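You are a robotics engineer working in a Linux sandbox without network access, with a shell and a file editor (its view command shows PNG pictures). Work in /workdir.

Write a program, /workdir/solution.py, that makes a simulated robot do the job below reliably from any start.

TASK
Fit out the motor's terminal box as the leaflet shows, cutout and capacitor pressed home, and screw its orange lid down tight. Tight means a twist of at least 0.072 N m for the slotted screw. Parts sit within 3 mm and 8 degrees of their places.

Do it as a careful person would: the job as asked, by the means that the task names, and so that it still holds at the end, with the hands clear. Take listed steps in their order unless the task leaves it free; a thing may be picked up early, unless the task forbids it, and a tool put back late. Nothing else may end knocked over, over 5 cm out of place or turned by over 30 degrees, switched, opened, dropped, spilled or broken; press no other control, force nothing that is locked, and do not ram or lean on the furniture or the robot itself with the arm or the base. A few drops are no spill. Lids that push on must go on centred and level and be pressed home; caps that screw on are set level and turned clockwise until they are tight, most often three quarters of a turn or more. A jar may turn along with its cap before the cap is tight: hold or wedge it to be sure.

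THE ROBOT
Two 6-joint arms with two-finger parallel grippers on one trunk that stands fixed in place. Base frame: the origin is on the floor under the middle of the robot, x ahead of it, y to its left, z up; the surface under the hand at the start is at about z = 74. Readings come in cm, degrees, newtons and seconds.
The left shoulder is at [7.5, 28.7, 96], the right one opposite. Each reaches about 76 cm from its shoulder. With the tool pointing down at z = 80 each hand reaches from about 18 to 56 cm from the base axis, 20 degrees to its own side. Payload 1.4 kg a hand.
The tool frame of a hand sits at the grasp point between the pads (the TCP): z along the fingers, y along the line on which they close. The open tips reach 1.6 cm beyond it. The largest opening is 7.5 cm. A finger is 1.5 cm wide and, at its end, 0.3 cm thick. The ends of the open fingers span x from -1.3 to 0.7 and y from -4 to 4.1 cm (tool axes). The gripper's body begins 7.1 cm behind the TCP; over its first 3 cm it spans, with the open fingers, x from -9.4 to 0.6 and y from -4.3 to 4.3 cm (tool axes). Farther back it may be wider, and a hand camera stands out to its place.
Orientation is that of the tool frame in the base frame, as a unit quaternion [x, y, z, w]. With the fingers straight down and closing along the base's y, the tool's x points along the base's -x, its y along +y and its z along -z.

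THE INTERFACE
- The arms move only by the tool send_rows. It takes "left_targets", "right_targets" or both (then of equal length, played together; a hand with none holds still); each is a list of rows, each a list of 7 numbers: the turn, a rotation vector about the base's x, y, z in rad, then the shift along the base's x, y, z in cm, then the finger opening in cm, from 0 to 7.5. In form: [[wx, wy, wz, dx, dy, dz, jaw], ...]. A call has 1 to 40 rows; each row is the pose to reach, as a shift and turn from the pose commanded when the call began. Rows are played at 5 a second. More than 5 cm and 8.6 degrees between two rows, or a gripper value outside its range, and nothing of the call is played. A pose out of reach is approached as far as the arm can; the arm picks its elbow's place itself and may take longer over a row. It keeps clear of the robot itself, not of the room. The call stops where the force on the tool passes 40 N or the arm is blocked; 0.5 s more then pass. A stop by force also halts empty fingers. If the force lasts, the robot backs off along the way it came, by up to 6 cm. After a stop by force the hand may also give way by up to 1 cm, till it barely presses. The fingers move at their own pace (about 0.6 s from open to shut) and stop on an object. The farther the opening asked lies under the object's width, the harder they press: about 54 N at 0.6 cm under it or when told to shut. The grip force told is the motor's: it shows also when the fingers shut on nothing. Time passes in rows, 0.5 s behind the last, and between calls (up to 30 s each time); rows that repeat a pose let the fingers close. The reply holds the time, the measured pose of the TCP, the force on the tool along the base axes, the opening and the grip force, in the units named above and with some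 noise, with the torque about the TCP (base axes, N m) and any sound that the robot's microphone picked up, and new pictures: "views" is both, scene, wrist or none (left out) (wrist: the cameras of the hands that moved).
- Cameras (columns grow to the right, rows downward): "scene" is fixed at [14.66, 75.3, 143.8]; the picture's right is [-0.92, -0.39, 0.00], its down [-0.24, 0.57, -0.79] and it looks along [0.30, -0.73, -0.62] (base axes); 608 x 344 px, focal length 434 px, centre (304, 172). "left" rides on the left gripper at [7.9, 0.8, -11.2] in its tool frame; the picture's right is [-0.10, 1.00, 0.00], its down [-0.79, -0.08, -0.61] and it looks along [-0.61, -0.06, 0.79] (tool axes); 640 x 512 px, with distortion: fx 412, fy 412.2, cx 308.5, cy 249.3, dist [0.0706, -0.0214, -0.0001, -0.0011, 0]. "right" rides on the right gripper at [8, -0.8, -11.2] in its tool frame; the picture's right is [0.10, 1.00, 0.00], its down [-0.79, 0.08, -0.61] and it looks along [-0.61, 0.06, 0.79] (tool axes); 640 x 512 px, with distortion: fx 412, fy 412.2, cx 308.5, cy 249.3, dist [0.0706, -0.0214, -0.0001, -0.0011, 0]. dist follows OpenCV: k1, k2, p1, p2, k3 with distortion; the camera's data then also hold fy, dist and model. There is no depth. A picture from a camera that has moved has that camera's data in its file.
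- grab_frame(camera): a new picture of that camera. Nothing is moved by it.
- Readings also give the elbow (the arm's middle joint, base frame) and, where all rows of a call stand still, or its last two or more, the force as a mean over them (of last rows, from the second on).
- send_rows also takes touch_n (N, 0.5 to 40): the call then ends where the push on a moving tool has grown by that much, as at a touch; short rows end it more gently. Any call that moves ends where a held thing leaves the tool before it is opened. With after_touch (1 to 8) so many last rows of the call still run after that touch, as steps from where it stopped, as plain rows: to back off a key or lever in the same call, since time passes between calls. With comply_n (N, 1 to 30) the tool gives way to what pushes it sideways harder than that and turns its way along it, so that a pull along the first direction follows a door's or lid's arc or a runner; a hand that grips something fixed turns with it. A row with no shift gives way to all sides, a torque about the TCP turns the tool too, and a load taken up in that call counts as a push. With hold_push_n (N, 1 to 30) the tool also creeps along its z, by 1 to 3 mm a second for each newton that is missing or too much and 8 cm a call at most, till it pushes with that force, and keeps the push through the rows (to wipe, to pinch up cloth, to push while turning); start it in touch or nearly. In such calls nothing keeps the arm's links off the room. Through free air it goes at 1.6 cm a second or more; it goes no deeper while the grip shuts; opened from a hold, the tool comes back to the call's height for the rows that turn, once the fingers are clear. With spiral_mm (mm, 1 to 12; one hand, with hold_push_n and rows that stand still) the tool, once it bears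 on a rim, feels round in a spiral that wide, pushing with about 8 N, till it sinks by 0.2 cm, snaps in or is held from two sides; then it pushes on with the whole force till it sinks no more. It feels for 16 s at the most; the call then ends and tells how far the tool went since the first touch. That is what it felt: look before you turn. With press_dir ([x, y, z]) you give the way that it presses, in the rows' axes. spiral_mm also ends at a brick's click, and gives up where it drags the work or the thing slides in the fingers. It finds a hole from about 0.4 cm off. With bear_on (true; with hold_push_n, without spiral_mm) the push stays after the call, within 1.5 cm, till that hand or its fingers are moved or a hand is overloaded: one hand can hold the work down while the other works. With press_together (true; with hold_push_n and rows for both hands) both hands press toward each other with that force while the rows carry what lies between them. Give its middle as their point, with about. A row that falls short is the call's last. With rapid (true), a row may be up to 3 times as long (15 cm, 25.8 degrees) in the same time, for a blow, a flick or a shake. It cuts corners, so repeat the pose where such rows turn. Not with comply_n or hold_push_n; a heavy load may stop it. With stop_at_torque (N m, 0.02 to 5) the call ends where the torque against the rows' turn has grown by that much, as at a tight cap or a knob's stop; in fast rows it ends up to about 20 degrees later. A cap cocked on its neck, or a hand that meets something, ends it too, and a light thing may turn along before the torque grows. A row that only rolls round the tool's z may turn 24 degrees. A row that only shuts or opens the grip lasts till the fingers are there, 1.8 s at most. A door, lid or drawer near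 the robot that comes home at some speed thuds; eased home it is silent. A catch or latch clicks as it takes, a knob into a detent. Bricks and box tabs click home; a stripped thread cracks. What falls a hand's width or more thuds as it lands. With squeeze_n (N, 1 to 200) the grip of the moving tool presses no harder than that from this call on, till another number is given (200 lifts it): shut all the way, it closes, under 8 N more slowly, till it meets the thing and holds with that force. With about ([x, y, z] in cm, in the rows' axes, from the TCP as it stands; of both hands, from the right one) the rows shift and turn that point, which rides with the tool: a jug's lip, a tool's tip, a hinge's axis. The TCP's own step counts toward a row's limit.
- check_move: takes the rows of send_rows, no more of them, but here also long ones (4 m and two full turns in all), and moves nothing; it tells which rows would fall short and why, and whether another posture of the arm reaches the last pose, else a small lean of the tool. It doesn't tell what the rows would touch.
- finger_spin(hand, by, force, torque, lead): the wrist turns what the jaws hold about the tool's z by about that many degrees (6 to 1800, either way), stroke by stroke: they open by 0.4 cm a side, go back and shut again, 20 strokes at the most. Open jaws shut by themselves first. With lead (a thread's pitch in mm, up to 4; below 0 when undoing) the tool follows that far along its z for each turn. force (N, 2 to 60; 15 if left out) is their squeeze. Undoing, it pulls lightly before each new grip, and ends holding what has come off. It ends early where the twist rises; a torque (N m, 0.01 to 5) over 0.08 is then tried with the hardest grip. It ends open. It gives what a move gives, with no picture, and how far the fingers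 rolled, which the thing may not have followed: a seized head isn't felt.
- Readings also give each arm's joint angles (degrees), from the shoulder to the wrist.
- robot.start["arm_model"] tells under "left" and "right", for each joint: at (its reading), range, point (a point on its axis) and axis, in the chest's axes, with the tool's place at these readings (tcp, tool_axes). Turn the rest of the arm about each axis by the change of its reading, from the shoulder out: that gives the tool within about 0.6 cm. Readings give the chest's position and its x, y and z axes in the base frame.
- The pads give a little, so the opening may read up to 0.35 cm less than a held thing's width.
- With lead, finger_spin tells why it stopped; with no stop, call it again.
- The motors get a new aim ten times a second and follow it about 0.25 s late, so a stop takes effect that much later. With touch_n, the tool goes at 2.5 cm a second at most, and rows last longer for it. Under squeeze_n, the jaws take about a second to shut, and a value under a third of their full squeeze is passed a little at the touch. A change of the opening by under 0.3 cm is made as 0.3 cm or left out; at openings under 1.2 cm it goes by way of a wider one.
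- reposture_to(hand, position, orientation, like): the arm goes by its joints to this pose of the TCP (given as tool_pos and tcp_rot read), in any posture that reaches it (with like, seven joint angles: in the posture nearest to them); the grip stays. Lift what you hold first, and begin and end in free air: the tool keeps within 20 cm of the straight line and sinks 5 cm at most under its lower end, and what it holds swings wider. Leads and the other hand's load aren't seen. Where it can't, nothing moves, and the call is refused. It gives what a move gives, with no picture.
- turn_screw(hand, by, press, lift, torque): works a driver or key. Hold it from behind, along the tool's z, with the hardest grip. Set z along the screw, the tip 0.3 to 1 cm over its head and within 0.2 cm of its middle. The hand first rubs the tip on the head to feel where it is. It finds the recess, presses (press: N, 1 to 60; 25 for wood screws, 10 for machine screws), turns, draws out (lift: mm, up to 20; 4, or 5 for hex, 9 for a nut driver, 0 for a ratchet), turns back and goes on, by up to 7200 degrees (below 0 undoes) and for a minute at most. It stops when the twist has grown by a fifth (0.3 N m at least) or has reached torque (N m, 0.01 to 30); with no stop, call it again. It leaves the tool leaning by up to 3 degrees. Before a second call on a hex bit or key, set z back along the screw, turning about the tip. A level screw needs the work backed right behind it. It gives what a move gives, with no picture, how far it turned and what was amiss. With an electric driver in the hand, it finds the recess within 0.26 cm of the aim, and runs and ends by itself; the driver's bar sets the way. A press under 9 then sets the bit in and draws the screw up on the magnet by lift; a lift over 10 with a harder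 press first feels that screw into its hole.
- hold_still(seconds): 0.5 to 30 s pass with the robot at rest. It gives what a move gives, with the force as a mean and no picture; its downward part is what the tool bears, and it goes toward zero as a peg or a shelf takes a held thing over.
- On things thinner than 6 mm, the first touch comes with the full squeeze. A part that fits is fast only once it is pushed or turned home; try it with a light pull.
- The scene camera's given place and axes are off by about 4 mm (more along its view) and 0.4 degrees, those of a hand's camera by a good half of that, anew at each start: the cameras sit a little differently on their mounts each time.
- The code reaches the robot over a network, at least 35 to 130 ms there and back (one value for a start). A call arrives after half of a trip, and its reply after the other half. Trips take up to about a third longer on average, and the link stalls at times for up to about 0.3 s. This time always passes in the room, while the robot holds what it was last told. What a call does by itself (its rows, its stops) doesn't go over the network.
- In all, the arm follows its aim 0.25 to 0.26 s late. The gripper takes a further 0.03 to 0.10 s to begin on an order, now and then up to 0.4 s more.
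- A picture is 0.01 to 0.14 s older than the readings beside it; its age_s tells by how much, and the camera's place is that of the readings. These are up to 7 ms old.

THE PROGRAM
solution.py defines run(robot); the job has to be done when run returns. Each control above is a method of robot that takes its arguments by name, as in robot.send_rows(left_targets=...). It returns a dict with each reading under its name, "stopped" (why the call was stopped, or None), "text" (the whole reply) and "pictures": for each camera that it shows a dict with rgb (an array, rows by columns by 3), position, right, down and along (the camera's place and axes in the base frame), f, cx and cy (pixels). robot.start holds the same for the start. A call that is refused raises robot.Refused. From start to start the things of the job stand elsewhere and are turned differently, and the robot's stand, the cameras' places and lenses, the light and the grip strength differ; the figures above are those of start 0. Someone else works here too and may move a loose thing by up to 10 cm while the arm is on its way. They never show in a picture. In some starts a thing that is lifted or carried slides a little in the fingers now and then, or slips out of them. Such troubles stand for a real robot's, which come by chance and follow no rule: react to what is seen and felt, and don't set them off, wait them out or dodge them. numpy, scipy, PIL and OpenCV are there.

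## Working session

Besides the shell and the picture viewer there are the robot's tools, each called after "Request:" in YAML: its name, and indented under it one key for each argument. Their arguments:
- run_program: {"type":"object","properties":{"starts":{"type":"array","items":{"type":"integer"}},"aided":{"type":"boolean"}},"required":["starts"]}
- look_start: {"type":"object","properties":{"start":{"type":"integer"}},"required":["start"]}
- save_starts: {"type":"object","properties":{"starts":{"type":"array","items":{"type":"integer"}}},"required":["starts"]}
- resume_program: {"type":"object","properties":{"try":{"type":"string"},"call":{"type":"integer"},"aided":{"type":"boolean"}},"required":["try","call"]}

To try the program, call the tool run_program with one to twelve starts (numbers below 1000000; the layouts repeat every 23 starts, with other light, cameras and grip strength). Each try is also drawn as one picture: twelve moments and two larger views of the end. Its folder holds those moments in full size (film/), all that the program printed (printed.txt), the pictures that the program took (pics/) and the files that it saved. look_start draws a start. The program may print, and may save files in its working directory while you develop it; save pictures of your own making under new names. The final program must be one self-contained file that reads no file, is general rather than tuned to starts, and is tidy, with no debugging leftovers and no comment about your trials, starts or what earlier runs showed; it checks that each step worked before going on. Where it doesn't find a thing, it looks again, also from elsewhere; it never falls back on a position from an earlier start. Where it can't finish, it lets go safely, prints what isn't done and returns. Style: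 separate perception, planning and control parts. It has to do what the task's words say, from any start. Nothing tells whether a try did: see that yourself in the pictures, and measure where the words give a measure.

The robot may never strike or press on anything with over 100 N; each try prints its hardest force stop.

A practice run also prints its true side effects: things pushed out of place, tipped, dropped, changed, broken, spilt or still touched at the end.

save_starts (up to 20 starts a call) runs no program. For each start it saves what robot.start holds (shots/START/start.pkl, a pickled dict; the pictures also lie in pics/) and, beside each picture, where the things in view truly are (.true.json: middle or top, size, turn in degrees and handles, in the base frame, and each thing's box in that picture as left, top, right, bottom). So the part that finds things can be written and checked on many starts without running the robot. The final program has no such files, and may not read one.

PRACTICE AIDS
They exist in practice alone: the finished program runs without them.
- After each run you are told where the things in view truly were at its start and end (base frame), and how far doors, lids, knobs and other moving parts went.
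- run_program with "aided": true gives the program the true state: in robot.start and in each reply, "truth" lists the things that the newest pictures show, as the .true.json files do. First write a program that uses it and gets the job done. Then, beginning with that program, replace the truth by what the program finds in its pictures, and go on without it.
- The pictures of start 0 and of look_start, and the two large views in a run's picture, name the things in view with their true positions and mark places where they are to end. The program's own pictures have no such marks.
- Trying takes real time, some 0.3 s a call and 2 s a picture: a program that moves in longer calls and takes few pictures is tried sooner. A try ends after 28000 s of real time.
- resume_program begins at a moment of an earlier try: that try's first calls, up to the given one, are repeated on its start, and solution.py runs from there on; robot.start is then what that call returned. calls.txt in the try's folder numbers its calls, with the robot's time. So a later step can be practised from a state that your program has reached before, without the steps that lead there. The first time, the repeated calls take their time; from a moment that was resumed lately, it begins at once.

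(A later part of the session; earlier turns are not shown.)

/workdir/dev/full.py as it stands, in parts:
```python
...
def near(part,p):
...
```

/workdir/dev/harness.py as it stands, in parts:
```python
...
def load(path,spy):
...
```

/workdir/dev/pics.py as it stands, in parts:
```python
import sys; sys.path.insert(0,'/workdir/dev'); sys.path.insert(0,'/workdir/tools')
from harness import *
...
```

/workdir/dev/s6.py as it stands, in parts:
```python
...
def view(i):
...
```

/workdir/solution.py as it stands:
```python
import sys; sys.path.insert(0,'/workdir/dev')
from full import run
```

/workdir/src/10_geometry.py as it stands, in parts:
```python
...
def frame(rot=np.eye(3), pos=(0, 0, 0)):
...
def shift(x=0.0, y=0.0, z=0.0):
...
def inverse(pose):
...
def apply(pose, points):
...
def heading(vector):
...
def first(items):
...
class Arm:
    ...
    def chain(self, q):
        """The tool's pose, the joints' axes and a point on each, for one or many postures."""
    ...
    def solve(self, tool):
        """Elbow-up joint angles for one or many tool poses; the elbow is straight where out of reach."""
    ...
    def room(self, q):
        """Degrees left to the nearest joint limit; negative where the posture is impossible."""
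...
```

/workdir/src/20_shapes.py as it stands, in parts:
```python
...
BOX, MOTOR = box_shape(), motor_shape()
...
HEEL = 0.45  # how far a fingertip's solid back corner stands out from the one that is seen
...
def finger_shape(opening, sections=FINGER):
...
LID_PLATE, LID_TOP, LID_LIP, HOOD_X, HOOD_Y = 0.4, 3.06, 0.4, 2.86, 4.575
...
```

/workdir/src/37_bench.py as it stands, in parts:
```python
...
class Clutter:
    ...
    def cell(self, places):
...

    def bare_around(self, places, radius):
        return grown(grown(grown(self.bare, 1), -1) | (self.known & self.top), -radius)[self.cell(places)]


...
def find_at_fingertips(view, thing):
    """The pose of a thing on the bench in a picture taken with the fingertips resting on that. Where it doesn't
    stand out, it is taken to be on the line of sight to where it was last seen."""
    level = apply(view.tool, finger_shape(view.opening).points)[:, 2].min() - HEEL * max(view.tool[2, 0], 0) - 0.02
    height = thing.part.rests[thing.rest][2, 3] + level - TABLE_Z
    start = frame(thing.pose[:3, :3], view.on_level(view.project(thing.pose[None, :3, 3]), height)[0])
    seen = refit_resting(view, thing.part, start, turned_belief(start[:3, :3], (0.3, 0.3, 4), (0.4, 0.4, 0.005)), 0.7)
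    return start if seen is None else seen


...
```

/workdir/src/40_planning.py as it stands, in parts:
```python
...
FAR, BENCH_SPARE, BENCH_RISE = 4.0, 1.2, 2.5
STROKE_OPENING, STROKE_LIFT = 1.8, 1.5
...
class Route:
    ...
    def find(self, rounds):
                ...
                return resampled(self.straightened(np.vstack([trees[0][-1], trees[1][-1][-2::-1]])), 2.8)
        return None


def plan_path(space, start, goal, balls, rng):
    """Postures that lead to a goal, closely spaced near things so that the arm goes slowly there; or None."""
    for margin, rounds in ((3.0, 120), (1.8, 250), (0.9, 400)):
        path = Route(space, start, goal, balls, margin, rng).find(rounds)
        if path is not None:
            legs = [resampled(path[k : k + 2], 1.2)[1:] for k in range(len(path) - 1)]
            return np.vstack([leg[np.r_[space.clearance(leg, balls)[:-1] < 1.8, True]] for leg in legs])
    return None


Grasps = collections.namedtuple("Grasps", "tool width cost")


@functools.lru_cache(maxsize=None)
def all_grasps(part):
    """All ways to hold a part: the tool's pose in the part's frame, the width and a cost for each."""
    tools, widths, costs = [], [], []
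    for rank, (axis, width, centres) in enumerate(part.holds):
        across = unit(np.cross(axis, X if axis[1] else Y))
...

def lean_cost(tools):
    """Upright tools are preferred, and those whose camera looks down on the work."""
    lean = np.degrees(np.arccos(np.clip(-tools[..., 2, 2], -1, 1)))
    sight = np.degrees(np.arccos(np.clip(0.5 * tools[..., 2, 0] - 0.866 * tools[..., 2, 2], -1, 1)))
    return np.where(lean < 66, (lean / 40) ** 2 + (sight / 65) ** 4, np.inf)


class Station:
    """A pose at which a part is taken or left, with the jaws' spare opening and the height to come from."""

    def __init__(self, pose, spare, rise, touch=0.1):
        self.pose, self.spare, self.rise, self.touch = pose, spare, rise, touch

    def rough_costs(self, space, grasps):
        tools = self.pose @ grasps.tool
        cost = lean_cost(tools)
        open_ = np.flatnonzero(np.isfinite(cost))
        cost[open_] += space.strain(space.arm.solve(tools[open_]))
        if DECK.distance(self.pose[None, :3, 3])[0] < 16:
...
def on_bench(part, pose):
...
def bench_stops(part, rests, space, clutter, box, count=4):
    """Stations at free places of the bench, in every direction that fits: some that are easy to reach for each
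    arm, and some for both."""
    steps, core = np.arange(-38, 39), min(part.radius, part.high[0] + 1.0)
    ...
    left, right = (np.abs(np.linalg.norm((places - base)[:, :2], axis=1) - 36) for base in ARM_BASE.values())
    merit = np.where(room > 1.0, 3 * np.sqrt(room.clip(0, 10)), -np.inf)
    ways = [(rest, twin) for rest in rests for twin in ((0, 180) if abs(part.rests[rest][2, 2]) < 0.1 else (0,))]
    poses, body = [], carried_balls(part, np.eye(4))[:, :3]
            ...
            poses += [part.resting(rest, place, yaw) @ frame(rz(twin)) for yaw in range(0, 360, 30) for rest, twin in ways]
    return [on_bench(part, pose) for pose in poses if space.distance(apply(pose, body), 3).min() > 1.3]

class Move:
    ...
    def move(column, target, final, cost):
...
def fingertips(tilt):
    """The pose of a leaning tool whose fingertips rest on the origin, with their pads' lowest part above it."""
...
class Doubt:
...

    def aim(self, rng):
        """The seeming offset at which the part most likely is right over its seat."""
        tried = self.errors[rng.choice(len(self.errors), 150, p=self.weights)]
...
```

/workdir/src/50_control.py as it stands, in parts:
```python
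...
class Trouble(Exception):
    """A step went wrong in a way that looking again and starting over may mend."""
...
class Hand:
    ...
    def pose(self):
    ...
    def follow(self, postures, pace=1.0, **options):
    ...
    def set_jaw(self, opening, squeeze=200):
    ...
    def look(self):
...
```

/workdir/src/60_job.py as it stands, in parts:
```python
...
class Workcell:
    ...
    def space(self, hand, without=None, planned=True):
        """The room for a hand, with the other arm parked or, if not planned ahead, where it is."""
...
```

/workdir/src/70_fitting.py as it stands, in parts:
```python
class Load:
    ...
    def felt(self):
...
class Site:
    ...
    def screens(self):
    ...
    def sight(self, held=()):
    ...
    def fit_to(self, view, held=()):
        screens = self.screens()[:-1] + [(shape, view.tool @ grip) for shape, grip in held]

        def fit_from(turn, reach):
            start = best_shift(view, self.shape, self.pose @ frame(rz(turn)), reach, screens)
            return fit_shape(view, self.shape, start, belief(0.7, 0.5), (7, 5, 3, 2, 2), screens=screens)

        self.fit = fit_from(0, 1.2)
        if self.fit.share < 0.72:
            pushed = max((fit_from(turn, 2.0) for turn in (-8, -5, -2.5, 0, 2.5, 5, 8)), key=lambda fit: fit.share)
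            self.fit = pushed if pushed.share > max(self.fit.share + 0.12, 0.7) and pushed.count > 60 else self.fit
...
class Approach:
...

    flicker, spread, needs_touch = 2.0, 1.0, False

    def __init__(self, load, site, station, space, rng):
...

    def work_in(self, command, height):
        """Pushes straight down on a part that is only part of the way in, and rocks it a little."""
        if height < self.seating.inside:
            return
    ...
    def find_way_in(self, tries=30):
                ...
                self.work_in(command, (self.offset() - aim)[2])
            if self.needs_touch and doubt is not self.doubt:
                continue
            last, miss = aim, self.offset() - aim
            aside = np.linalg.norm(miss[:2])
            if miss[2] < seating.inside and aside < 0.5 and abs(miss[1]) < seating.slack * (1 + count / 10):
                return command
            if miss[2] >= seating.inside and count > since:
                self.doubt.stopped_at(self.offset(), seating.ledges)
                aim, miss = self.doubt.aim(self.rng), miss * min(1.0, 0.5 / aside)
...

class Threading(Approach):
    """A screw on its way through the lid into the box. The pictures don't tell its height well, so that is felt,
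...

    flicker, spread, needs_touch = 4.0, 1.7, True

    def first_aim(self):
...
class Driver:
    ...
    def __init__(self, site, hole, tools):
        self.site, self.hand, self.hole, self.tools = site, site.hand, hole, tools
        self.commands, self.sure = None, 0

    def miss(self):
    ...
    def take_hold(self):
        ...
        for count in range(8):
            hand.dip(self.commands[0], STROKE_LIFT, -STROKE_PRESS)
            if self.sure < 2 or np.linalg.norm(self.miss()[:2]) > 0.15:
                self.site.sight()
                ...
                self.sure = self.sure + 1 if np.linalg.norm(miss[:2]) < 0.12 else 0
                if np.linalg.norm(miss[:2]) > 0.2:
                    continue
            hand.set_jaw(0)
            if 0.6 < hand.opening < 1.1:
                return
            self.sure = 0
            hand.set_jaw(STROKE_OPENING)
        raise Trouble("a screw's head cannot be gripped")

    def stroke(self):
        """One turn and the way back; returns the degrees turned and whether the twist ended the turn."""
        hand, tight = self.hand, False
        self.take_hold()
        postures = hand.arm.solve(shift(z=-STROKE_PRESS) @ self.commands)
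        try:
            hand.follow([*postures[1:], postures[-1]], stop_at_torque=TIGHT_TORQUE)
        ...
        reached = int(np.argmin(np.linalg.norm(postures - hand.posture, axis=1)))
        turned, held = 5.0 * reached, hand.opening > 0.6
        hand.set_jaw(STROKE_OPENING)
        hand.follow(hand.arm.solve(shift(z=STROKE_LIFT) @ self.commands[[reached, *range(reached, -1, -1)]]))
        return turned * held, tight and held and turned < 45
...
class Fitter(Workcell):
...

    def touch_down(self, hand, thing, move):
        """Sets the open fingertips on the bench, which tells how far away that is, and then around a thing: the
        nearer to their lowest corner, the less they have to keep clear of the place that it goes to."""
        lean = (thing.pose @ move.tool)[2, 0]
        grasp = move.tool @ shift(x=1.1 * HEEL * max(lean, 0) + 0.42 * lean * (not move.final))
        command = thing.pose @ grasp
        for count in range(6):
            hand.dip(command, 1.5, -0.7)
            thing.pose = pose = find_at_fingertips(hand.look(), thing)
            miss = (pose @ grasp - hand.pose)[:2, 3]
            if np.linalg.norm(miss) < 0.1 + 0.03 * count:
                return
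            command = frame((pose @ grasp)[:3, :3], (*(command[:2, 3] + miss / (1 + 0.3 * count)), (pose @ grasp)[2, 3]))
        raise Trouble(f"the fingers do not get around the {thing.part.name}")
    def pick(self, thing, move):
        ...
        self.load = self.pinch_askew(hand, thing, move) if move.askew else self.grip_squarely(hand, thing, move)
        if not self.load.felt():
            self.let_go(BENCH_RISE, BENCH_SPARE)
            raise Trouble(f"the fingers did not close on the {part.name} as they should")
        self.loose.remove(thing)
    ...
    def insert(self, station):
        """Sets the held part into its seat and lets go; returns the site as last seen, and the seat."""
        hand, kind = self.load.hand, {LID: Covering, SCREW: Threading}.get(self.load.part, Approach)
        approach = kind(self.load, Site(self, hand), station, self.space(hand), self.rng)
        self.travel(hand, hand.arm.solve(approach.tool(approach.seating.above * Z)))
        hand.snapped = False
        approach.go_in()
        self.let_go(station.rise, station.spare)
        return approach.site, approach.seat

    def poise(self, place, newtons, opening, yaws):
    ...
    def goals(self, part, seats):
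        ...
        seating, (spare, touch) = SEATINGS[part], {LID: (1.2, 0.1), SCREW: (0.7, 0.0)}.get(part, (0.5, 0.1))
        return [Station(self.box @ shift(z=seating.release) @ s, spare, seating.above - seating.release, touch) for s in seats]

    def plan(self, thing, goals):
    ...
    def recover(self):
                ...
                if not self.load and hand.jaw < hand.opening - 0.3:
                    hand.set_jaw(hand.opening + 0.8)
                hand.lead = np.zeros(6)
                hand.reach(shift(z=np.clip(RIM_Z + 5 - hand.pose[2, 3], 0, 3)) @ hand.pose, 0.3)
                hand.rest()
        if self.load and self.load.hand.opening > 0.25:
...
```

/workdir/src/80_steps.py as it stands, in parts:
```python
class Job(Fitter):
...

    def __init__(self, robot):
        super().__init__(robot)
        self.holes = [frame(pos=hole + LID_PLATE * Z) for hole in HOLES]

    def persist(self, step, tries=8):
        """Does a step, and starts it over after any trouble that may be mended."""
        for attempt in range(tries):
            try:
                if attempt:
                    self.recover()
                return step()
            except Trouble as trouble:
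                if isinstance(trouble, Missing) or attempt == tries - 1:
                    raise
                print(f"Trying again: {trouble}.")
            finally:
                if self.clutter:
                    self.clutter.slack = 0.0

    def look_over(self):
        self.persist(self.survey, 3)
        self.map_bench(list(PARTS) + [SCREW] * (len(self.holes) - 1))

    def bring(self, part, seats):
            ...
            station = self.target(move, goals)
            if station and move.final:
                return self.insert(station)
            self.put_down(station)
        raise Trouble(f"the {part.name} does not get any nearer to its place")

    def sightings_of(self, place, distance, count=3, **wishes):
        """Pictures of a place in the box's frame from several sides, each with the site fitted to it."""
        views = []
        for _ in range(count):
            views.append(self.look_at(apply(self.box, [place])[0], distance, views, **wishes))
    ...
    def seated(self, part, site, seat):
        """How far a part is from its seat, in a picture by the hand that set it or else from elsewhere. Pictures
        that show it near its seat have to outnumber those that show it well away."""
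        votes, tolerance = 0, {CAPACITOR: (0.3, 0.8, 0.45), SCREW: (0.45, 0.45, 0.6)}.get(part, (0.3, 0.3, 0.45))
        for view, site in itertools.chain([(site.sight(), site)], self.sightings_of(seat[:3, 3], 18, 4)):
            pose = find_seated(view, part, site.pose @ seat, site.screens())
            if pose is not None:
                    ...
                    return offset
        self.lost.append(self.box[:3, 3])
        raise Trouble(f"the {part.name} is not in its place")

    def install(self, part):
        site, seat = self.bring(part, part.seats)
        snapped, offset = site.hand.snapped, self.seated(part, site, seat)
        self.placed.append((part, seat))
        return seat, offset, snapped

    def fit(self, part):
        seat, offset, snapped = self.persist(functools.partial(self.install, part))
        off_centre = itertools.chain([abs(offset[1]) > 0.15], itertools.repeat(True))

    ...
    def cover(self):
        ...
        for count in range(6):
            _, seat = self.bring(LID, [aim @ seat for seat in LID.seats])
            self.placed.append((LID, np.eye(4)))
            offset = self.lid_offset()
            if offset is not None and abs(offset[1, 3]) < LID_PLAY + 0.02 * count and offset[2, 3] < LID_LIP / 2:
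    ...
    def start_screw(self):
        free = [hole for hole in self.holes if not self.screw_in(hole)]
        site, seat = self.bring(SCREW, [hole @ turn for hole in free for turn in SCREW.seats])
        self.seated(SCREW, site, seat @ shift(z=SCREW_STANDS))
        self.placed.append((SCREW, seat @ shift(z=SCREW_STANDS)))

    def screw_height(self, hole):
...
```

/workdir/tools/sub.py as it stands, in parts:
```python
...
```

```bash
cd /workdir; grep -h " hold " runs/066_start{40,46,50,52,58,59,62}/log.txt | sed 's/\[ */[/' | awk '{z=$5+0; b=int(z*10+0.5); h[b]++} END{for(k=-3;k<8;k++)printf "%s:%d ",k/10,h[k]; print ""}'; cat > /tmp/e.py <<'E'
import sys; sys.path.insert(0,'/workdir/tools')
from sub import sub
sub('/workdir/src/70_fitting.py',
('''        screens = self.screens()[:-1] + [(shape, view.tool @ grip) for shape, grip in held]

        def fit_from(turn, reach):
            start = best_shift(view, self.shape, self.pose @ frame(rz(turn)), reach, screens)
            return fit_shape(view, self.shape, start, belief(0.7, 0.5), (7, 5, 3, 2, 2), screens=screens)
''','''        screens = self.screens()[:-1] + [(shape, view.tool @ grip) for shape, grip in held]
        level = frame(rz(heading(self.pose[:3, 0])), self.pose[:3, 3])
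        known, tilt = (self.pose, 0.7) if self.shape is BOX else (level, 0.25)

        def fit_from(turn, reach):
            start = best_shift(view, self.shape, known @ frame(rz(turn)), reach, screens)
            return fit_shape(view, self.shape, start, belief((tilt, tilt, 0.7), 0.5), (7, 5, 3, 2, 2), screens=screens)
'''),
('''        if self.fit.share < 0.72:
''','''        if self.fit.share < (0.72 if self.shape is BOX else 0.62):
'''),
('''    flicker, spread, needs_touch = 2.0, 1.0, False
''','''    flicker, spread = 2.0, 1.0
'''),
('''    def work_in(self, command, height):
        """Pushes straight down on a part that is only part of the way in, and rocks it a little."""
''','''    def is_inside(self, aim):
        return (self.offset() - aim)[2] < self.seating.inside

    def work_in(self, command, height):
        """Pushes straight down on a part that is only part of the way in, and rocks it a little."""
'''),
('''            if self.needs_touch and doubt is not self.doubt:
                continue
            last, miss = aim, self.offset() - aim
            aside = np.linalg.norm(miss[:2])
            if miss[2] < seating.inside and aside < 0.5 and abs(miss[1]) < seating.slack * (1 + count / 10):
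                return command
            if miss[2] >= seating.inside and count > since:
''','''            last, miss, inside = aim, self.offset() - aim, self.is_inside(aim)
            aside = np.linalg.norm(miss[:2])
            if inside and aside < 0.5 and abs(miss[1]) < seating.slack * (1 + count / 10):
                return command
            if not inside and count > since and doubt is self.doubt:
'''),
('''    flicker, spread, needs_touch = 4.0, 1.7, True
''','''    flicker, spread = 4.0, 1.7
'''),
('''    def work_in(self, command, height):
        self.hand.follow([self.hand.arm.solve(shift(z=z) @ command) for z in (0.4, 0.2, 0.0, 0.0)])
''','''    def is_inside(self, aim):
        """Whether the screw is surely past the box's rim, or likely so with the fingertips down on the lid."""
        chance = self.doubt.chance_below(self.offset()[2], min(self.seating.ledges) - 0.08)
        grounded = lowest_point(inverse(self.site.pose) @ self.hand.pose, self.hand.opening) < LID_PLATE + 0.1
        self.groundings += grounded and chance <= 0.4
        if self.groundings > 2:
            raise HeldTooDeep("the fingertips meet the lid before the screw is in")
        return chance > (0.4 if grounded else 0.9)

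    def work_in(self, command, height):
        self.hand.follow([self.hand.arm.solve(shift(z=z) @ command) for z in (0.4, 0.2, 0.0, 0.0)])
'''),
('''    flicker, spread = 4.0, 1.7
''','''    flicker, spread, groundings = 4.0, 1.7, 0
'''),
('''class Threading(Approach):''','''class HeldTooDeep(Trouble):
    """A screw does not stand out far enough from the fingertips."""


class Threading(Approach):'''),
('''        self.commands, self.sure = None, 0
''','''        self.commands, self.sure, self.press = None, 0, STROKE_PRESS
'''),
('''            hand.dip(self.commands[0], STROKE_LIFT, -STROKE_PRESS)
''','''            hand.dip(self.commands[0], STROKE_LIFT, -self.press)
'''),
('''                if np.linalg.norm(miss[:2]) > 0.2:
                    continue
''','''                if np.linalg.norm(miss[:2]) > 0.2:
                    continue
                if miss[2] > 0.25 and self.press < 0.6:
                    self.press += 0.1
'''),
('''            self.sure = 0
            hand.set_jaw(STROKE_OPENING)
        raise Trouble("a screw's head cannot be gripped")
''','''            self.sure = 0
            self.let_go(0)
        raise Trouble("a screw's head cannot be gripped")

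    def let_go(self, step):
        """Opens the fingers at a step of the stroke. Shut ones rise first, lest they wedge between head and hood."""
        if self.hand.opening < 0.6:
            self.hand.follow([self.hand.arm.solve(shift(z=STROKE_LIFT) @ self.commands[step])] * 3)
        self.hand.set_jaw(STROKE_OPENING)
'''),
('''shift(z=-STROKE_PRESS) @ self.commands)''','''shift(z=-self.press) @ self.commands)'''),
('''        turned, held = 5.0 * reached, hand.opening > 0.6
        hand.set_jaw(STROKE_OPENING)
''','''        turned, held = 5.0 * reached, hand.opening > 0.6
        self.let_go(reached)
'''),
('''    def touch_down(self, hand, thing, move):
        """Sets the open fingertips on the bench, which tells how far away that is, and then around a thing: the
        nearer to their lowest corner, the less they have to keep clear of the place that it goes to."""
        lean = (thing.pose @ move.tool)[2, 0]
        grasp = move.tool @ shift(x=1.1 * HEEL * max(lean, 0) + 0.42 * lean * (not move.final))
        command = thing.pose @ grasp
        for count in range(6):
            hand.dip(command, 1.5, -0.7)
            thing.pose = pose = find_at_fingertips(hand.look(), thing)
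            miss = (pose @ grasp - hand.pose)[:2, 3]
            if np.linalg.norm(miss) < 0.1 + 0.03 * count:
                return
''','''    def __init__(self, robot):
        super().__init__(robot)
        self.aimed, self.depths, self.manner = None, collections.defaultdict(float), None

    def grip_deeper(self, by):
        """Changes how far the fingertips go past a screw's head when they come as they did last time."""
        self.depths[self.manner] = np.clip(self.depths[self.manner] + by, -0.3, 0.3)

    def touch_down(self, hand, thing, move):
        """Sets the open fingertips on the bench, which tells how far away that is, and then around a thing: the
        nearer to their lowest corner, the less they have to keep clear of the place that it goes to."""
        lean = (thing.pose @ move.tool)[2, 0]
        self.manner = hand.name, lean > 0
        grasp = move.tool @ shift(x=lean * (0.25 * (lean > 0) + 0.42 * (not move.final) + 2 * self.depths[self.manner]))
        command = thing.pose @ grasp
        for count in range(7):
            hand.dip(command, 1.5, -0.5 if count else -0.7)
            thing.pose = pose = find_at_fingertips(hand.look(), thing)
            miss = (pose @ grasp - hand.pose)[:2, 3]
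            if np.hypot(*miss @ rz(heading(hand.pose[:3, 1]))[:2, :2] * (0.45, 1)) < 0.1 + 0.025 * count:
                return
'''),
('''        if not self.load.felt():
            self.let_go(BENCH_RISE, BENCH_SPARE)
''','''        by_an_edge = part is SCREW and hand.opening < 0.735 and self.depths[self.manner] < 0.2
        if by_an_edge or not self.load.felt():
            if part is SCREW:
                self.grip_deeper(0.12)
            self.let_go(BENCH_RISE, BENCH_SPARE)
'''),
('''        """Sets the held part into its seat and lets go; returns the site as last seen, and the seat."""
''','''        """Sets the held part into its seat and lets go. The site and the seat that it aims at are kept."""
'''),
('''        hand.snapped = False
        approach.go_in()
        self.let_go(station.rise, station.spare)
        return approach.site, approach.seat
''','''        hand.snapped, self.aimed = False, (approach.site, approach.seat)
        try:
            approach.go_in()
        except HeldTooDeep:
            self.grip_deeper(-0.15)
            raise
        self.let_go(station.rise, station.spare)
'''),
('''        return [Station(self.box @ shift(z=seating.release) @ s, spare, seating.above - seating.release, touch) for s in seats]
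''','''        rise, steepest = seating.above - seating.release, 45 if part is SCREW else 90
        return [Station(self.box @ shift(z=seating.release) @ seat, spare, rise, touch, steepest) for seat in seats]
'''),
('''                    hand.set_jaw(hand.opening + 0.8)
''','''                    hand.set_jaw(hand.opening + 0.8)
                if hand.opening < hand.jaw - 0.5 and hand.opening < 1.5:
                    hand.set_jaw(0)
'''))
sub('/workdir/src/40_planning.py',
('''    """A pose at which a part is taken or left, with the jaws' spare opening and the height to come from."""

    def __init__(self, pose, spare, rise, touch=0.1):
        self.pose, self.spare, self.rise, self.touch = pose, spare, rise, touch
''','''    """A pose at which a part is taken or left, with the jaws' spare opening, the height to come from, how near
    the fingertips may come to things, and the tool's lean beyond which the part is hard to keep hold of."""

    def __init__(self, pose, spare, rise, touch=0.1, steepest=90):
        self.pose, self.spare, self.rise, self.touch, self.steepest = pose, spare, rise, touch, steepest
'''),
('''        cost = lean_cost(tools)
        open_ = np.flatnonzero(np.isfinite(cost))
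        cost[open_] += space.strain''','''        cost = lean_cost(tools) + 0.8 * np.maximum(lean_of(tools) - self.steepest, 0)
        open_ = np.flatnonzero(np.isfinite(cost))
        cost[open_] += space.strain'''),
('''def lean_cost(tools):
    """Upright tools are preferred, and those whose camera looks down on the work."""
    lean = np.degrees(np.arccos(np.clip(-tools[..., 2, 2], -1, 1)))
''','''def lean_of(tools):
    return np.degrees(np.arccos(np.clip(-tools[..., 2, 2], -1, 1)))


def lean_cost(tools):
    """Upright tools are preferred, and those whose camera looks down on the work."""
    lean = lean_of(tools)
'''),
('''    arm, and some for both."""''','''    arm, and some for both. A part that has to be turned over may also be let go while it still leans."""'''),
('''    merit = np.where(room > 1.0, 3 * np.sqrt(room.clip(0, 10)), -np.inf)
''','''    merit = np.where(room > 1.0, 3 * np.sqrt(room.clip(0, 10)), -np.inf) - 0.8 * np.maximum(9 - clutter.inland(places), 0)
'''),
('''    return [on_bench(part, pose) for pose in poses if''','''    if len(rests) > 1:
        tipped = [pose @ frame(tip) for pose, tip in zip(poses, itertools.cycle((ry(13), rx(13), ry(-13), rx(-13), ry(13))))]
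        poses += [shift(z=TABLE_Z - apply(pose, part.shape.points)[:, 2].min()) @ pose for pose in tipped]
    return [on_bench(part, pose) for pose in poses if'''),
('''    def aim(self, rng):
        """The seeming''','''    def chance_below(self, height, level):
        return self.weights @ (height + self.errors[:, 2] < level)

    def aim(self, rng):
        """The seeming'''))
sub('/workdir/src/37_bench.py',
('''    def bare_around(self''','''    def inland(self, places):
        """How far places are from the bench's edge."""
        return ndimage.distance_transform_edt(self.top)[self.cell(places)]

    def bare_around(self'''),
('''    level = apply(view.tool, finger_shape(view.opening).points)[:, 2].min() - HEEL * max(view.tool[2, 0], 0) - 0.02
''','''    level = lowest_point(view.tool, view.opening) - 0.055
'''),
('''(0.4, 0.4, 0.005)), 0.7)''','''(0.4, 0.4, 0.005)), 1.2)'''))
sub('/workdir/src/80_steps.py',
('''    def persist(self, step, tries=8):''','''    def persist(self, step, tries=10):'''),
('''            if station and move.final:
                return self.insert(station)
''','''            if station and move.final:
                self.insert(station)
                return
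'''),
('''    def sightings_of(self, place, distance, count=3, **wishes):
        """Pictures of a place in the box's frame from several sides, each with the site fitted to it."""
        views = []
''','''    def sightings_of(self, place, distance, count=3, near=None, **wishes):
        """Pictures of a place in the box's frame from several sides, each with the site fitted to it. If a hand
        is near a site, its picture comes first."""
        views = []
        if near:
            with contextlib.suppress(Trouble):
                yield near.sight(), near
'''),
('''        """How far a part is from its seat, in a picture by the hand that set it or else from elsewhere. Pictures
        that show it near its seat have to outnumber those that show it well away."""''','''        """How far a part is from its seat, or None if it isn't there. Pictures that show it near its seat have to
        outnumber those that show it well away."""'''),
('''        for view, site in itertools.chain([(site.sight(), site)], self.sightings_of(seat[:3, 3], 18, 4)):
''','''        for view, site in self.sightings_of(seat[:3, 3], 18, 4, site):
'''),
('''        self.lost.append(self.box[:3, 3])
        raise Trouble(f"the {part.name} is not in its place")

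    def install(self, part):
        site, seat = self.bring(part, part.seats)
        snapped, offset = site.hand.snapped, self.seated(part, site, seat)
        self.placed.append((part, seat))
        return seat, offset, snapped

    def fit(self, part):
        seat, offset, snapped = self.persist(functools.partial(self.install, part))
''','''        return None

    def install(self, part, seats):
        """Sets a part into one of the seats, unless it has dropped into one in a try that went wrong. Returns
        the seat, how far the part is from it, and whether it has snapped."""
        for fresh in (False, True):
            if fresh:
                self.bring(part, seats)
            if self.aimed:
                site, seat = self.aimed[0], self.aimed[1] @ shift(z=SCREW_STANDS * (part is SCREW))
                snapped, offset = site.hand.snapped and fresh, self.seated(part, site if fresh else None, seat)
                self.aimed = None
                if offset is not None:
                    self.placed.append((part, seat))
                    return seat, offset, snapped
        self.lost.append(self.box[:3, 3])
        raise Trouble(f"the {part.name} is not in its place")

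    def fit(self, part):
        seat, offset, snapped = self.persist(functools.partial(self.install, part, part.seats))
'''),
('''            _, seat = self.bring(LID, [aim @ seat for seat in LID.seats])
''','''            self.bring(LID, [aim @ seat for seat in LID.seats])
            self.aimed = None
'''),
('''        site, seat = self.bring(SCREW, [hole @ turn for hole in free for turn in SCREW.seats])
        self.seated(SCREW, site, seat @ shift(z=SCREW_STANDS))
        self.placed.append((SCREW, seat @ shift(z=SCREW_STANDS)))
''','''        self.install(SCREW, [hole @ turn for hole in free for turn in SCREW.seats])
'''))
E
python /tmp/e.py; sed -n '/^def finger_shape/,/^def /p' src/20_shapes.py | head -12; sed -n '/^def refit_resting/,/^def find_at/p' src/37_bench.py | head -32
```

```text
-0.3:0 -0.2:0 -0.1:0 0:111 0.1:540 0.2:99 0.3:22 0.4:29 0.5:14 0.6:1 0.7:0 
def finger_shape(opening, sections=FINGER):
    def corners(side, z, back, front, thickness):
        return [(x, side * (opening / 2 + y), z) for x in (back, front) for y in (max(0, -0.03 * z), thickness)]

    pairs = list(zip(sections[:-1], sections[1:]))
    return Shape([corners(side, *a) + corners(side, *b) for side in (-1, 1) for a, b in pairs], spacing=0.12)


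def brick(half_x, half_y, half_z, radius):
def refit_resting(view, part, pose, prior, reach):
    """The best of several fits of a part near a pose on the bench, by its edges or by its colour; None if none
    matches. Bare metal may show only one of the two."""
    vote = np.where(view.blind, 0, 2 * part_region(view, part) - 1).astype(np.float32)
    shifted = best_shift(view, part.shape, pose, reach)
    shifted[:3, 3] = view.on_level(view.project(shifted[None, :3, 3]), pose[2, 3])[0]
    covering = rough_matches(view, part, [pose], reach, view.blind)[1][0]
    fits = [fit_shape(view, part.shape, start, prior, (5, 3, 2, 2), anchor=pose) for start in (pose, shifted, covering)]
    if part is SCREW:
        fits.append(fit_shape(view, part.shape, covering, prior, (4, 3, 2), part_region(view, part), anchor=pose))
    scores = [fit.share + (part is SCREW) * (cover_score(view, part.shape, fit.pose, vote, 0)[0] - 0.1) for fit in fits]
    return fits[int(np.argmax(scores))].pose if max(scores) > 0.55 else None


def find_again(view, thing):
    """The exact pose of a thing in a close picture that should show it; None if it is not there."""
    prior = turned_belief(thing.pose[:3, :3], (0.5, 0.5, 8), (0.6, 0.6, 0.4))
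    seen = refit_resting(view, thing.part, thing.pose, prior, 1.4)
    if seen is None or angle_between(seen, thing.pose) > 15:
        return None
    return frame(Thing(thing.part, thing.rest, seen).pose[:3, :3], seen[:3, 3])


def find_at_fingertips(view, thing):
```

```bash
cd /workdir; wc -l src/*.py; cat src/20_shapes.py; cat tools/mode.sh; cat tools/build.py
```

```text
   192 src/10_geometry.py
   193 src/20_shapes.py
    95 src/25_parts.py
   228 src/30_vision.py
   122 src/35_finding.py
   388 src/37_bench.py
   568 src/40_planning.py
   164 src/50_control.py
   245 src/60_job.py
   511 src/70_fitting.py
   198 src/80_steps.py
  2904 total


# ======================================================================================
# Shapes of the things, as unions of convex solids with some sharp inner edges.
# ======================================================================================


def cuboid(x0, x1, y0, y1, z0, z1):
    return np.array([(x, y, z) for x in (x0, x1) for y in (y0, y1) for z in (z0, z1)], float)


def rod(axis, centre, *sections, sides=24):
    """A body of revolution about a coordinate axis; each section is (place along it, radius)."""
    angle = np.arange(sides) * 2 * np.pi / sides
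    rings = [np.c_[np.full(sides, at), r * np.cos(angle), r * np.sin(angle)] for at, r in sections]
    return np.roll(np.vstack(rings), axis, axis=1) + centre


def line(a, b, spacing=0.35):
    """Samples of a straight edge; each row is a point and the edge's direction."""
    a, b = np.array(a, float), np.array(b, float)
    count = max(2, int(np.linalg.norm(b - a) / spacing))
    along = (np.arange(count)[:, None] + 0.5) / count
    return np.c_[a + along * (b - a), np.tile(unit(b - a), (count, 1))]


def outline(corners, spacing=0.35):
    return np.vstack([line(a, b, spacing) for a, b in zip(corners, np.roll(corners, -1, 0))])


def rectangle(x, y, z, half_x, half_y, spacing=0.35):
    signs = np.array([(-1, -1, 0), (1, -1, 0), (1, 1, 0), (-1, 1, 0)])
    return outline(signs * (half_x, half_y, 0) + (x, y, z), spacing)


def cuboid_edges(half_x, half_y, z0, z1, spacing=0.2):
    posts = [line((i * half_x, j * half_y, z0), (i * half_x, j * half_y, z1), spacing) for i, j in CORNERS]
    return np.vstack(posts + [rectangle(0, 0, z, half_x, half_y, spacing) for z in (z0, z1)])


def circle(x, y, z, radius, count=10):
    angle = np.arange(count) * 2 * np.pi / count
    cos, sin = np.cos(angle), np.sin(angle)
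    return np.c_[x + radius * cos, y + radius * sin, np.full(count, z), -sin, cos, 0 * cos]


class Shape:
    def __init__(self, solids, edges=(), spacing=0.15):
        self.solids = [np.asarray(s, float) for s in solids]
        self.faces = [np.unique(ConvexHull(s).equations.round(6), axis=0) for s in self.solids]
        self.edges = np.vstack(edges) if len(edges) else np.zeros((0, 6))
        self.points = np.vstack(self.solids)
        self.spacing = spacing

    def hides(self, points, eye, skin=0.03):
        """Which points (own frame) lie inside or behind this shape, seen from the eye."""
        ray = eye - points
        length = np.linalg.norm(ray, axis=1)
        ray = ray / length[:, None]
        hidden = np.zeros(len(points), bool)
        for faces in self.faces:
            slope = ray @ faces[:, :3].T
            reach = -(points @ faces[:, :3].T + faces[:, 3] + skin) / np.where(slope == 0, 1e-12, slope)
            enter = np.where(slope < 0, reach, 0).max(1)
            hidden |= np.maximum(enter, 0) < np.minimum(np.where(slope >= 0, reach, np.inf).min(1), length)
        return hidden


CORNERS = ((-1, -1), (-1, 1), (1, -1), (1, 1))

# The box's frame: origin in the middle of the rim, y along the motor's shaft towards the fan, z up.
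BOX_X, BOX_Y, BOX_WALL, BOX_HEIGHT, BOX_FLOOR = 5.2, 6.4, 0.3, 2.5, -2.2
RIM_Z = TABLE_Z + 14.6
HOLES = np.array([(4.3 * i, 5.5 * j, 0.0) for i, j in CORNERS])
NOTCH_HALF, NOTCH_DEPTH = 0.75, 1.6
SOCKET = np.array([-3.0, -2.7, -1.5])
PEGS = np.array([-3.0, 2.2, BOX_FLOOR])
CLIPS = np.array([0.8, 0.0, -1.9])


def label_edges(spacing):
    return outline(np.array([(-BOX_X - 0.03, 3.53 * i, z) for i, z in ((-1, -1.85), (1, -1.85), (1, -0.93), (-1, -0.93))]), spacing)


def box_shape():
    a, b, wall, low = BOX_X, BOX_Y, BOX_WALL, -BOX_HEIGHT
    solids = [
        cuboid(-a, a, -b, b, low, BOX_FLOOR),
        cuboid(-a, wall - a, -b, b, low, 0),
        cuboid(a - wall, a, -b, b, low, 0),
        cuboid(-a, a, b - wall, b, low, 0),
        cuboid(-a, -NOTCH_HALF, -b, wall - b, low, 0),
        cuboid(NOTCH_HALF, a, -b, wall - b, low, 0),
        cuboid(-a, a, -b, wall - b, low, -NOTCH_DEPTH),
    ]
    edges = [line((-a, b, 0), (a, b, 0)), line((-3.8, b - wall, 0), (3.8, b - wall, 0))]
    edges += [rectangle(*SOCKET, 0.9, 1.1, 0.15)]
    edges += [label_edges(0.4)]
    for s in (-1, 1):
        edges += [line((s * a, -b, 0), (s * a, b, 0)), line((s * (a - wall), -5, 0), (s * (a - wall), 5, 0))]
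        edges += [line((s * 1.2, -b, 0), (s * a, -b, 0)), line((s * 1.2, wall - b, 0), (s * 3.8, wall - b, 0))]
        edges += [circle(SOCKET[0], SOCKET[1] + s * 0.5, SOCKET[2], 0.18, 10)]
        for side in (1.0, 1.8):
            edges += [line((CLIPS[0] - 1, s * side, CLIPS[2]), (CLIPS[0] + 1, s * side, CLIPS[2]))]
    for x, y, _ in HOLES:
        edges += [circle(x, y, -0.03, 0.6, 14), circle(x, y, -0.03, 0.25)]
    return Shape(solids, edges, 0.4)


MOTOR_FOOT = cuboid(-6.5, 6.5, -5.5, 5.5, -14.6, -13.8)


def motor_shape():
    barrel = rod(1, (0, 0, -8.3), (-9.6, 3.6), (-7, 5.7), (7, 5.7), (10, 5.0), sides=16)
    shaft = rod(1, (0, 0, -8.3), (-11.8, 0.8), (-9, 0.8), sides=8)
    return Shape([barrel, shaft, cuboid(-BOX_X, BOX_X, -BOX_Y, BOX_Y, -4, 0), MOTOR_FOOT])


BOX, MOTOR = box_shape(), motor_shape()
WALLS = Shape([cuboid(-BOX_X, BOX_X, -BOX_Y, BOX_Y, -BOX_HEIGHT, 0)], [label_edges(0.1)], 0.1)
PLATFORM = Shape([cuboid(-8, 16.3, -42, 42, 79.0, 86.8)])

# A finger in the tool's frame: z, then the x of its two edges and its thickness at that z.
FINGER = np.array([(1.5, -0.52, 0.57, 0.25), (0.1, -1.85, 0.6, 0.49), (-1.3, -3.06, 0.6, 0.75), (-5.0, -5.7, 0.6, 2.3)])
FINGER_ROOT = np.array([FINGER[-1], (-7.1, -9.2, 0.7, 2.7)])
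TIP_Z, FULL_OPENING = FINGER[0, 0], 7.5
HEEL = 0.45  # how far a fingertip's solid back corner stands out from the one that is seen
CAMERA_MOUNT = {
    "left": frame(exp_rot(np.radians([-28.45, -31.37, 91.75])), (7.96, 0.81, -11.21)),
    "right": frame(exp_rot(np.radians([-30.59, -27.74, 81.07])), (7.96, -0.81, -11.21)),
}


def finger_shape(opening, sections=FINGER):
    def corners(side, z, back, front, thickness):
        return [(x, side * (opening / 2 + y), z) for x in (back, front) for y in (max(0, -0.03 * z), thickness)]

    pairs = list(zip(sections[:-1], sections[1:]))
    return Shape([corners(side, *a) + corners(side, *b) for side in (-1, 1) for a, b in pairs], spacing=0.12)


def brick(half_x, half_y, half_z, radius):
    """A cuboid with rounded edges, and the lines along the middles of these."""
    fan = unit(np.array([step for step in np.ndindex(2, 2, 2) if any(step)], float))
    corner = np.array([half_x, half_y, half_z]) - radius + radius * fan
    x, y, z = corner[-1] + 0.13 * radius
    return np.vstack([corner * signs for signs in cuboid(-1, 1, -1, 1, -1, 1)]), cuboid_edges(x, y, -z, z, 0.13)


def block_shape():
    body, edges = brick(0.81, 1.907, 0.75, 0.03)
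    holes = [circle(0, y, 0.75, 0.24, 8) for y in (-0.8, 0.8)]
    return Shape([body], [edges] + holes + [circle(0, y, 0.815, 0.275, 8) for y in (-1.5, 0, 1.5)], 0.12)


def cutout_shape():
    pins = [rod(2, (0, y, 0), (-1.25, 0.11), (-1.21, 0.145), (-0.65, 0.145), sides=12) for y in (-0.5, 0.5)]
    body, edges = brick(0.775, 0.993, 0.65, 0.07)
    return Shape([body] + pins, [edges], 0.1)


def grommet_shape():
    flanges = [cuboid(-1.05, 1.05, s * 0.2, s * 0.7, -0.94, 0.94) for s in (-1, 1)]
    core = [cuboid(-0.71, 0.71, -0.2, 0.2, -0.64, 0.94), rod(1, (0, 0, 0.15), (-0.8, 0.5), (0.8, 0.5))]
    half = np.array([(1.05, -0.7), (1.05, -0.2), (0.71, -0.2), (0.71, 0.2), (1.05, 0.2), (1.05, 0.7)])
    return Shape(flanges + core, [outline(np.c_[np.vstack([half, -half]), np.full(12, 0.94)], 0.1)], 0.1)


def capacitor_shape():
    body = rod(1, (0, 0, 0), (-2.91, 1.28), (-2.65, 1.53), (2.66, 1.53), (2.91, 1.31), sides=48)
    return Shape([body], [circle(0, 0, -2.92, 1.245, 48)[:, [0, 2, 1, 3, 5, 4]]], 0.12)


LID_PLATE, LID_TOP, LID_LIP, HOOD_X, HOOD_Y = 0.4, 3.06, 0.4, 2.86, 4.575


def lid_shape():
    hood = np.maximum(brick(HOOD_X, HOOD_Y, LID_TOP, 0.45)[0], (-9, -9, 0))
    edges = [circle(x, y, LID_PLATE, 0.283, 16) for x, y, _ in HOLES]
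    edges += [line((-2.4, y, LID_PLATE), (2.4, y, LID_PLATE)) for y in (-HOOD_Y, HOOD_Y)]
    return Shape([cuboid(-5.215, 5.215, -6.415, 6.415, 0, LID_PLATE), hood], edges, 0.3)


HEAD_RADIUS, HEAD_HEIGHT, SHANK_RADIUS, SHANK_LENGTH = 0.4, 0.33, 0.24, 1.46


def screw_shape():
    head = rod(2, (0, 0, 0), (0, HEAD_RADIUS), (HEAD_HEIGHT - 0.05, HEAD_RADIUS), (HEAD_HEIGHT, HEAD_RADIUS - 0.05))
    shank = rod(2, (0, 0, 0), (-SHANK_LENGTH, 0.19), (0.07 - SHANK_LENGTH, SHANK_RADIUS), (0, SHANK_RADIUS))
    return Shape([head, shank], [], 0.07)


HEAD = Shape(screw_shape().solids[:1], [], 0.06)
#!/bin/bash
printf "import sys; sys.path.insert(0,'/workdir/dev')\nfrom $1 import run\n" > /workdir/solution.py
import glob,sys
src=open('/workdir/src/00_header.txt').read()+''.join(open(f).read() for f in sorted(glob.glob('/workdir/src/*.py')))
open(sys.argv[1] if len(sys.argv)>1 else '/workdir/solution.py','w').write(src)
print(len(src.splitlines()),'lines')
```

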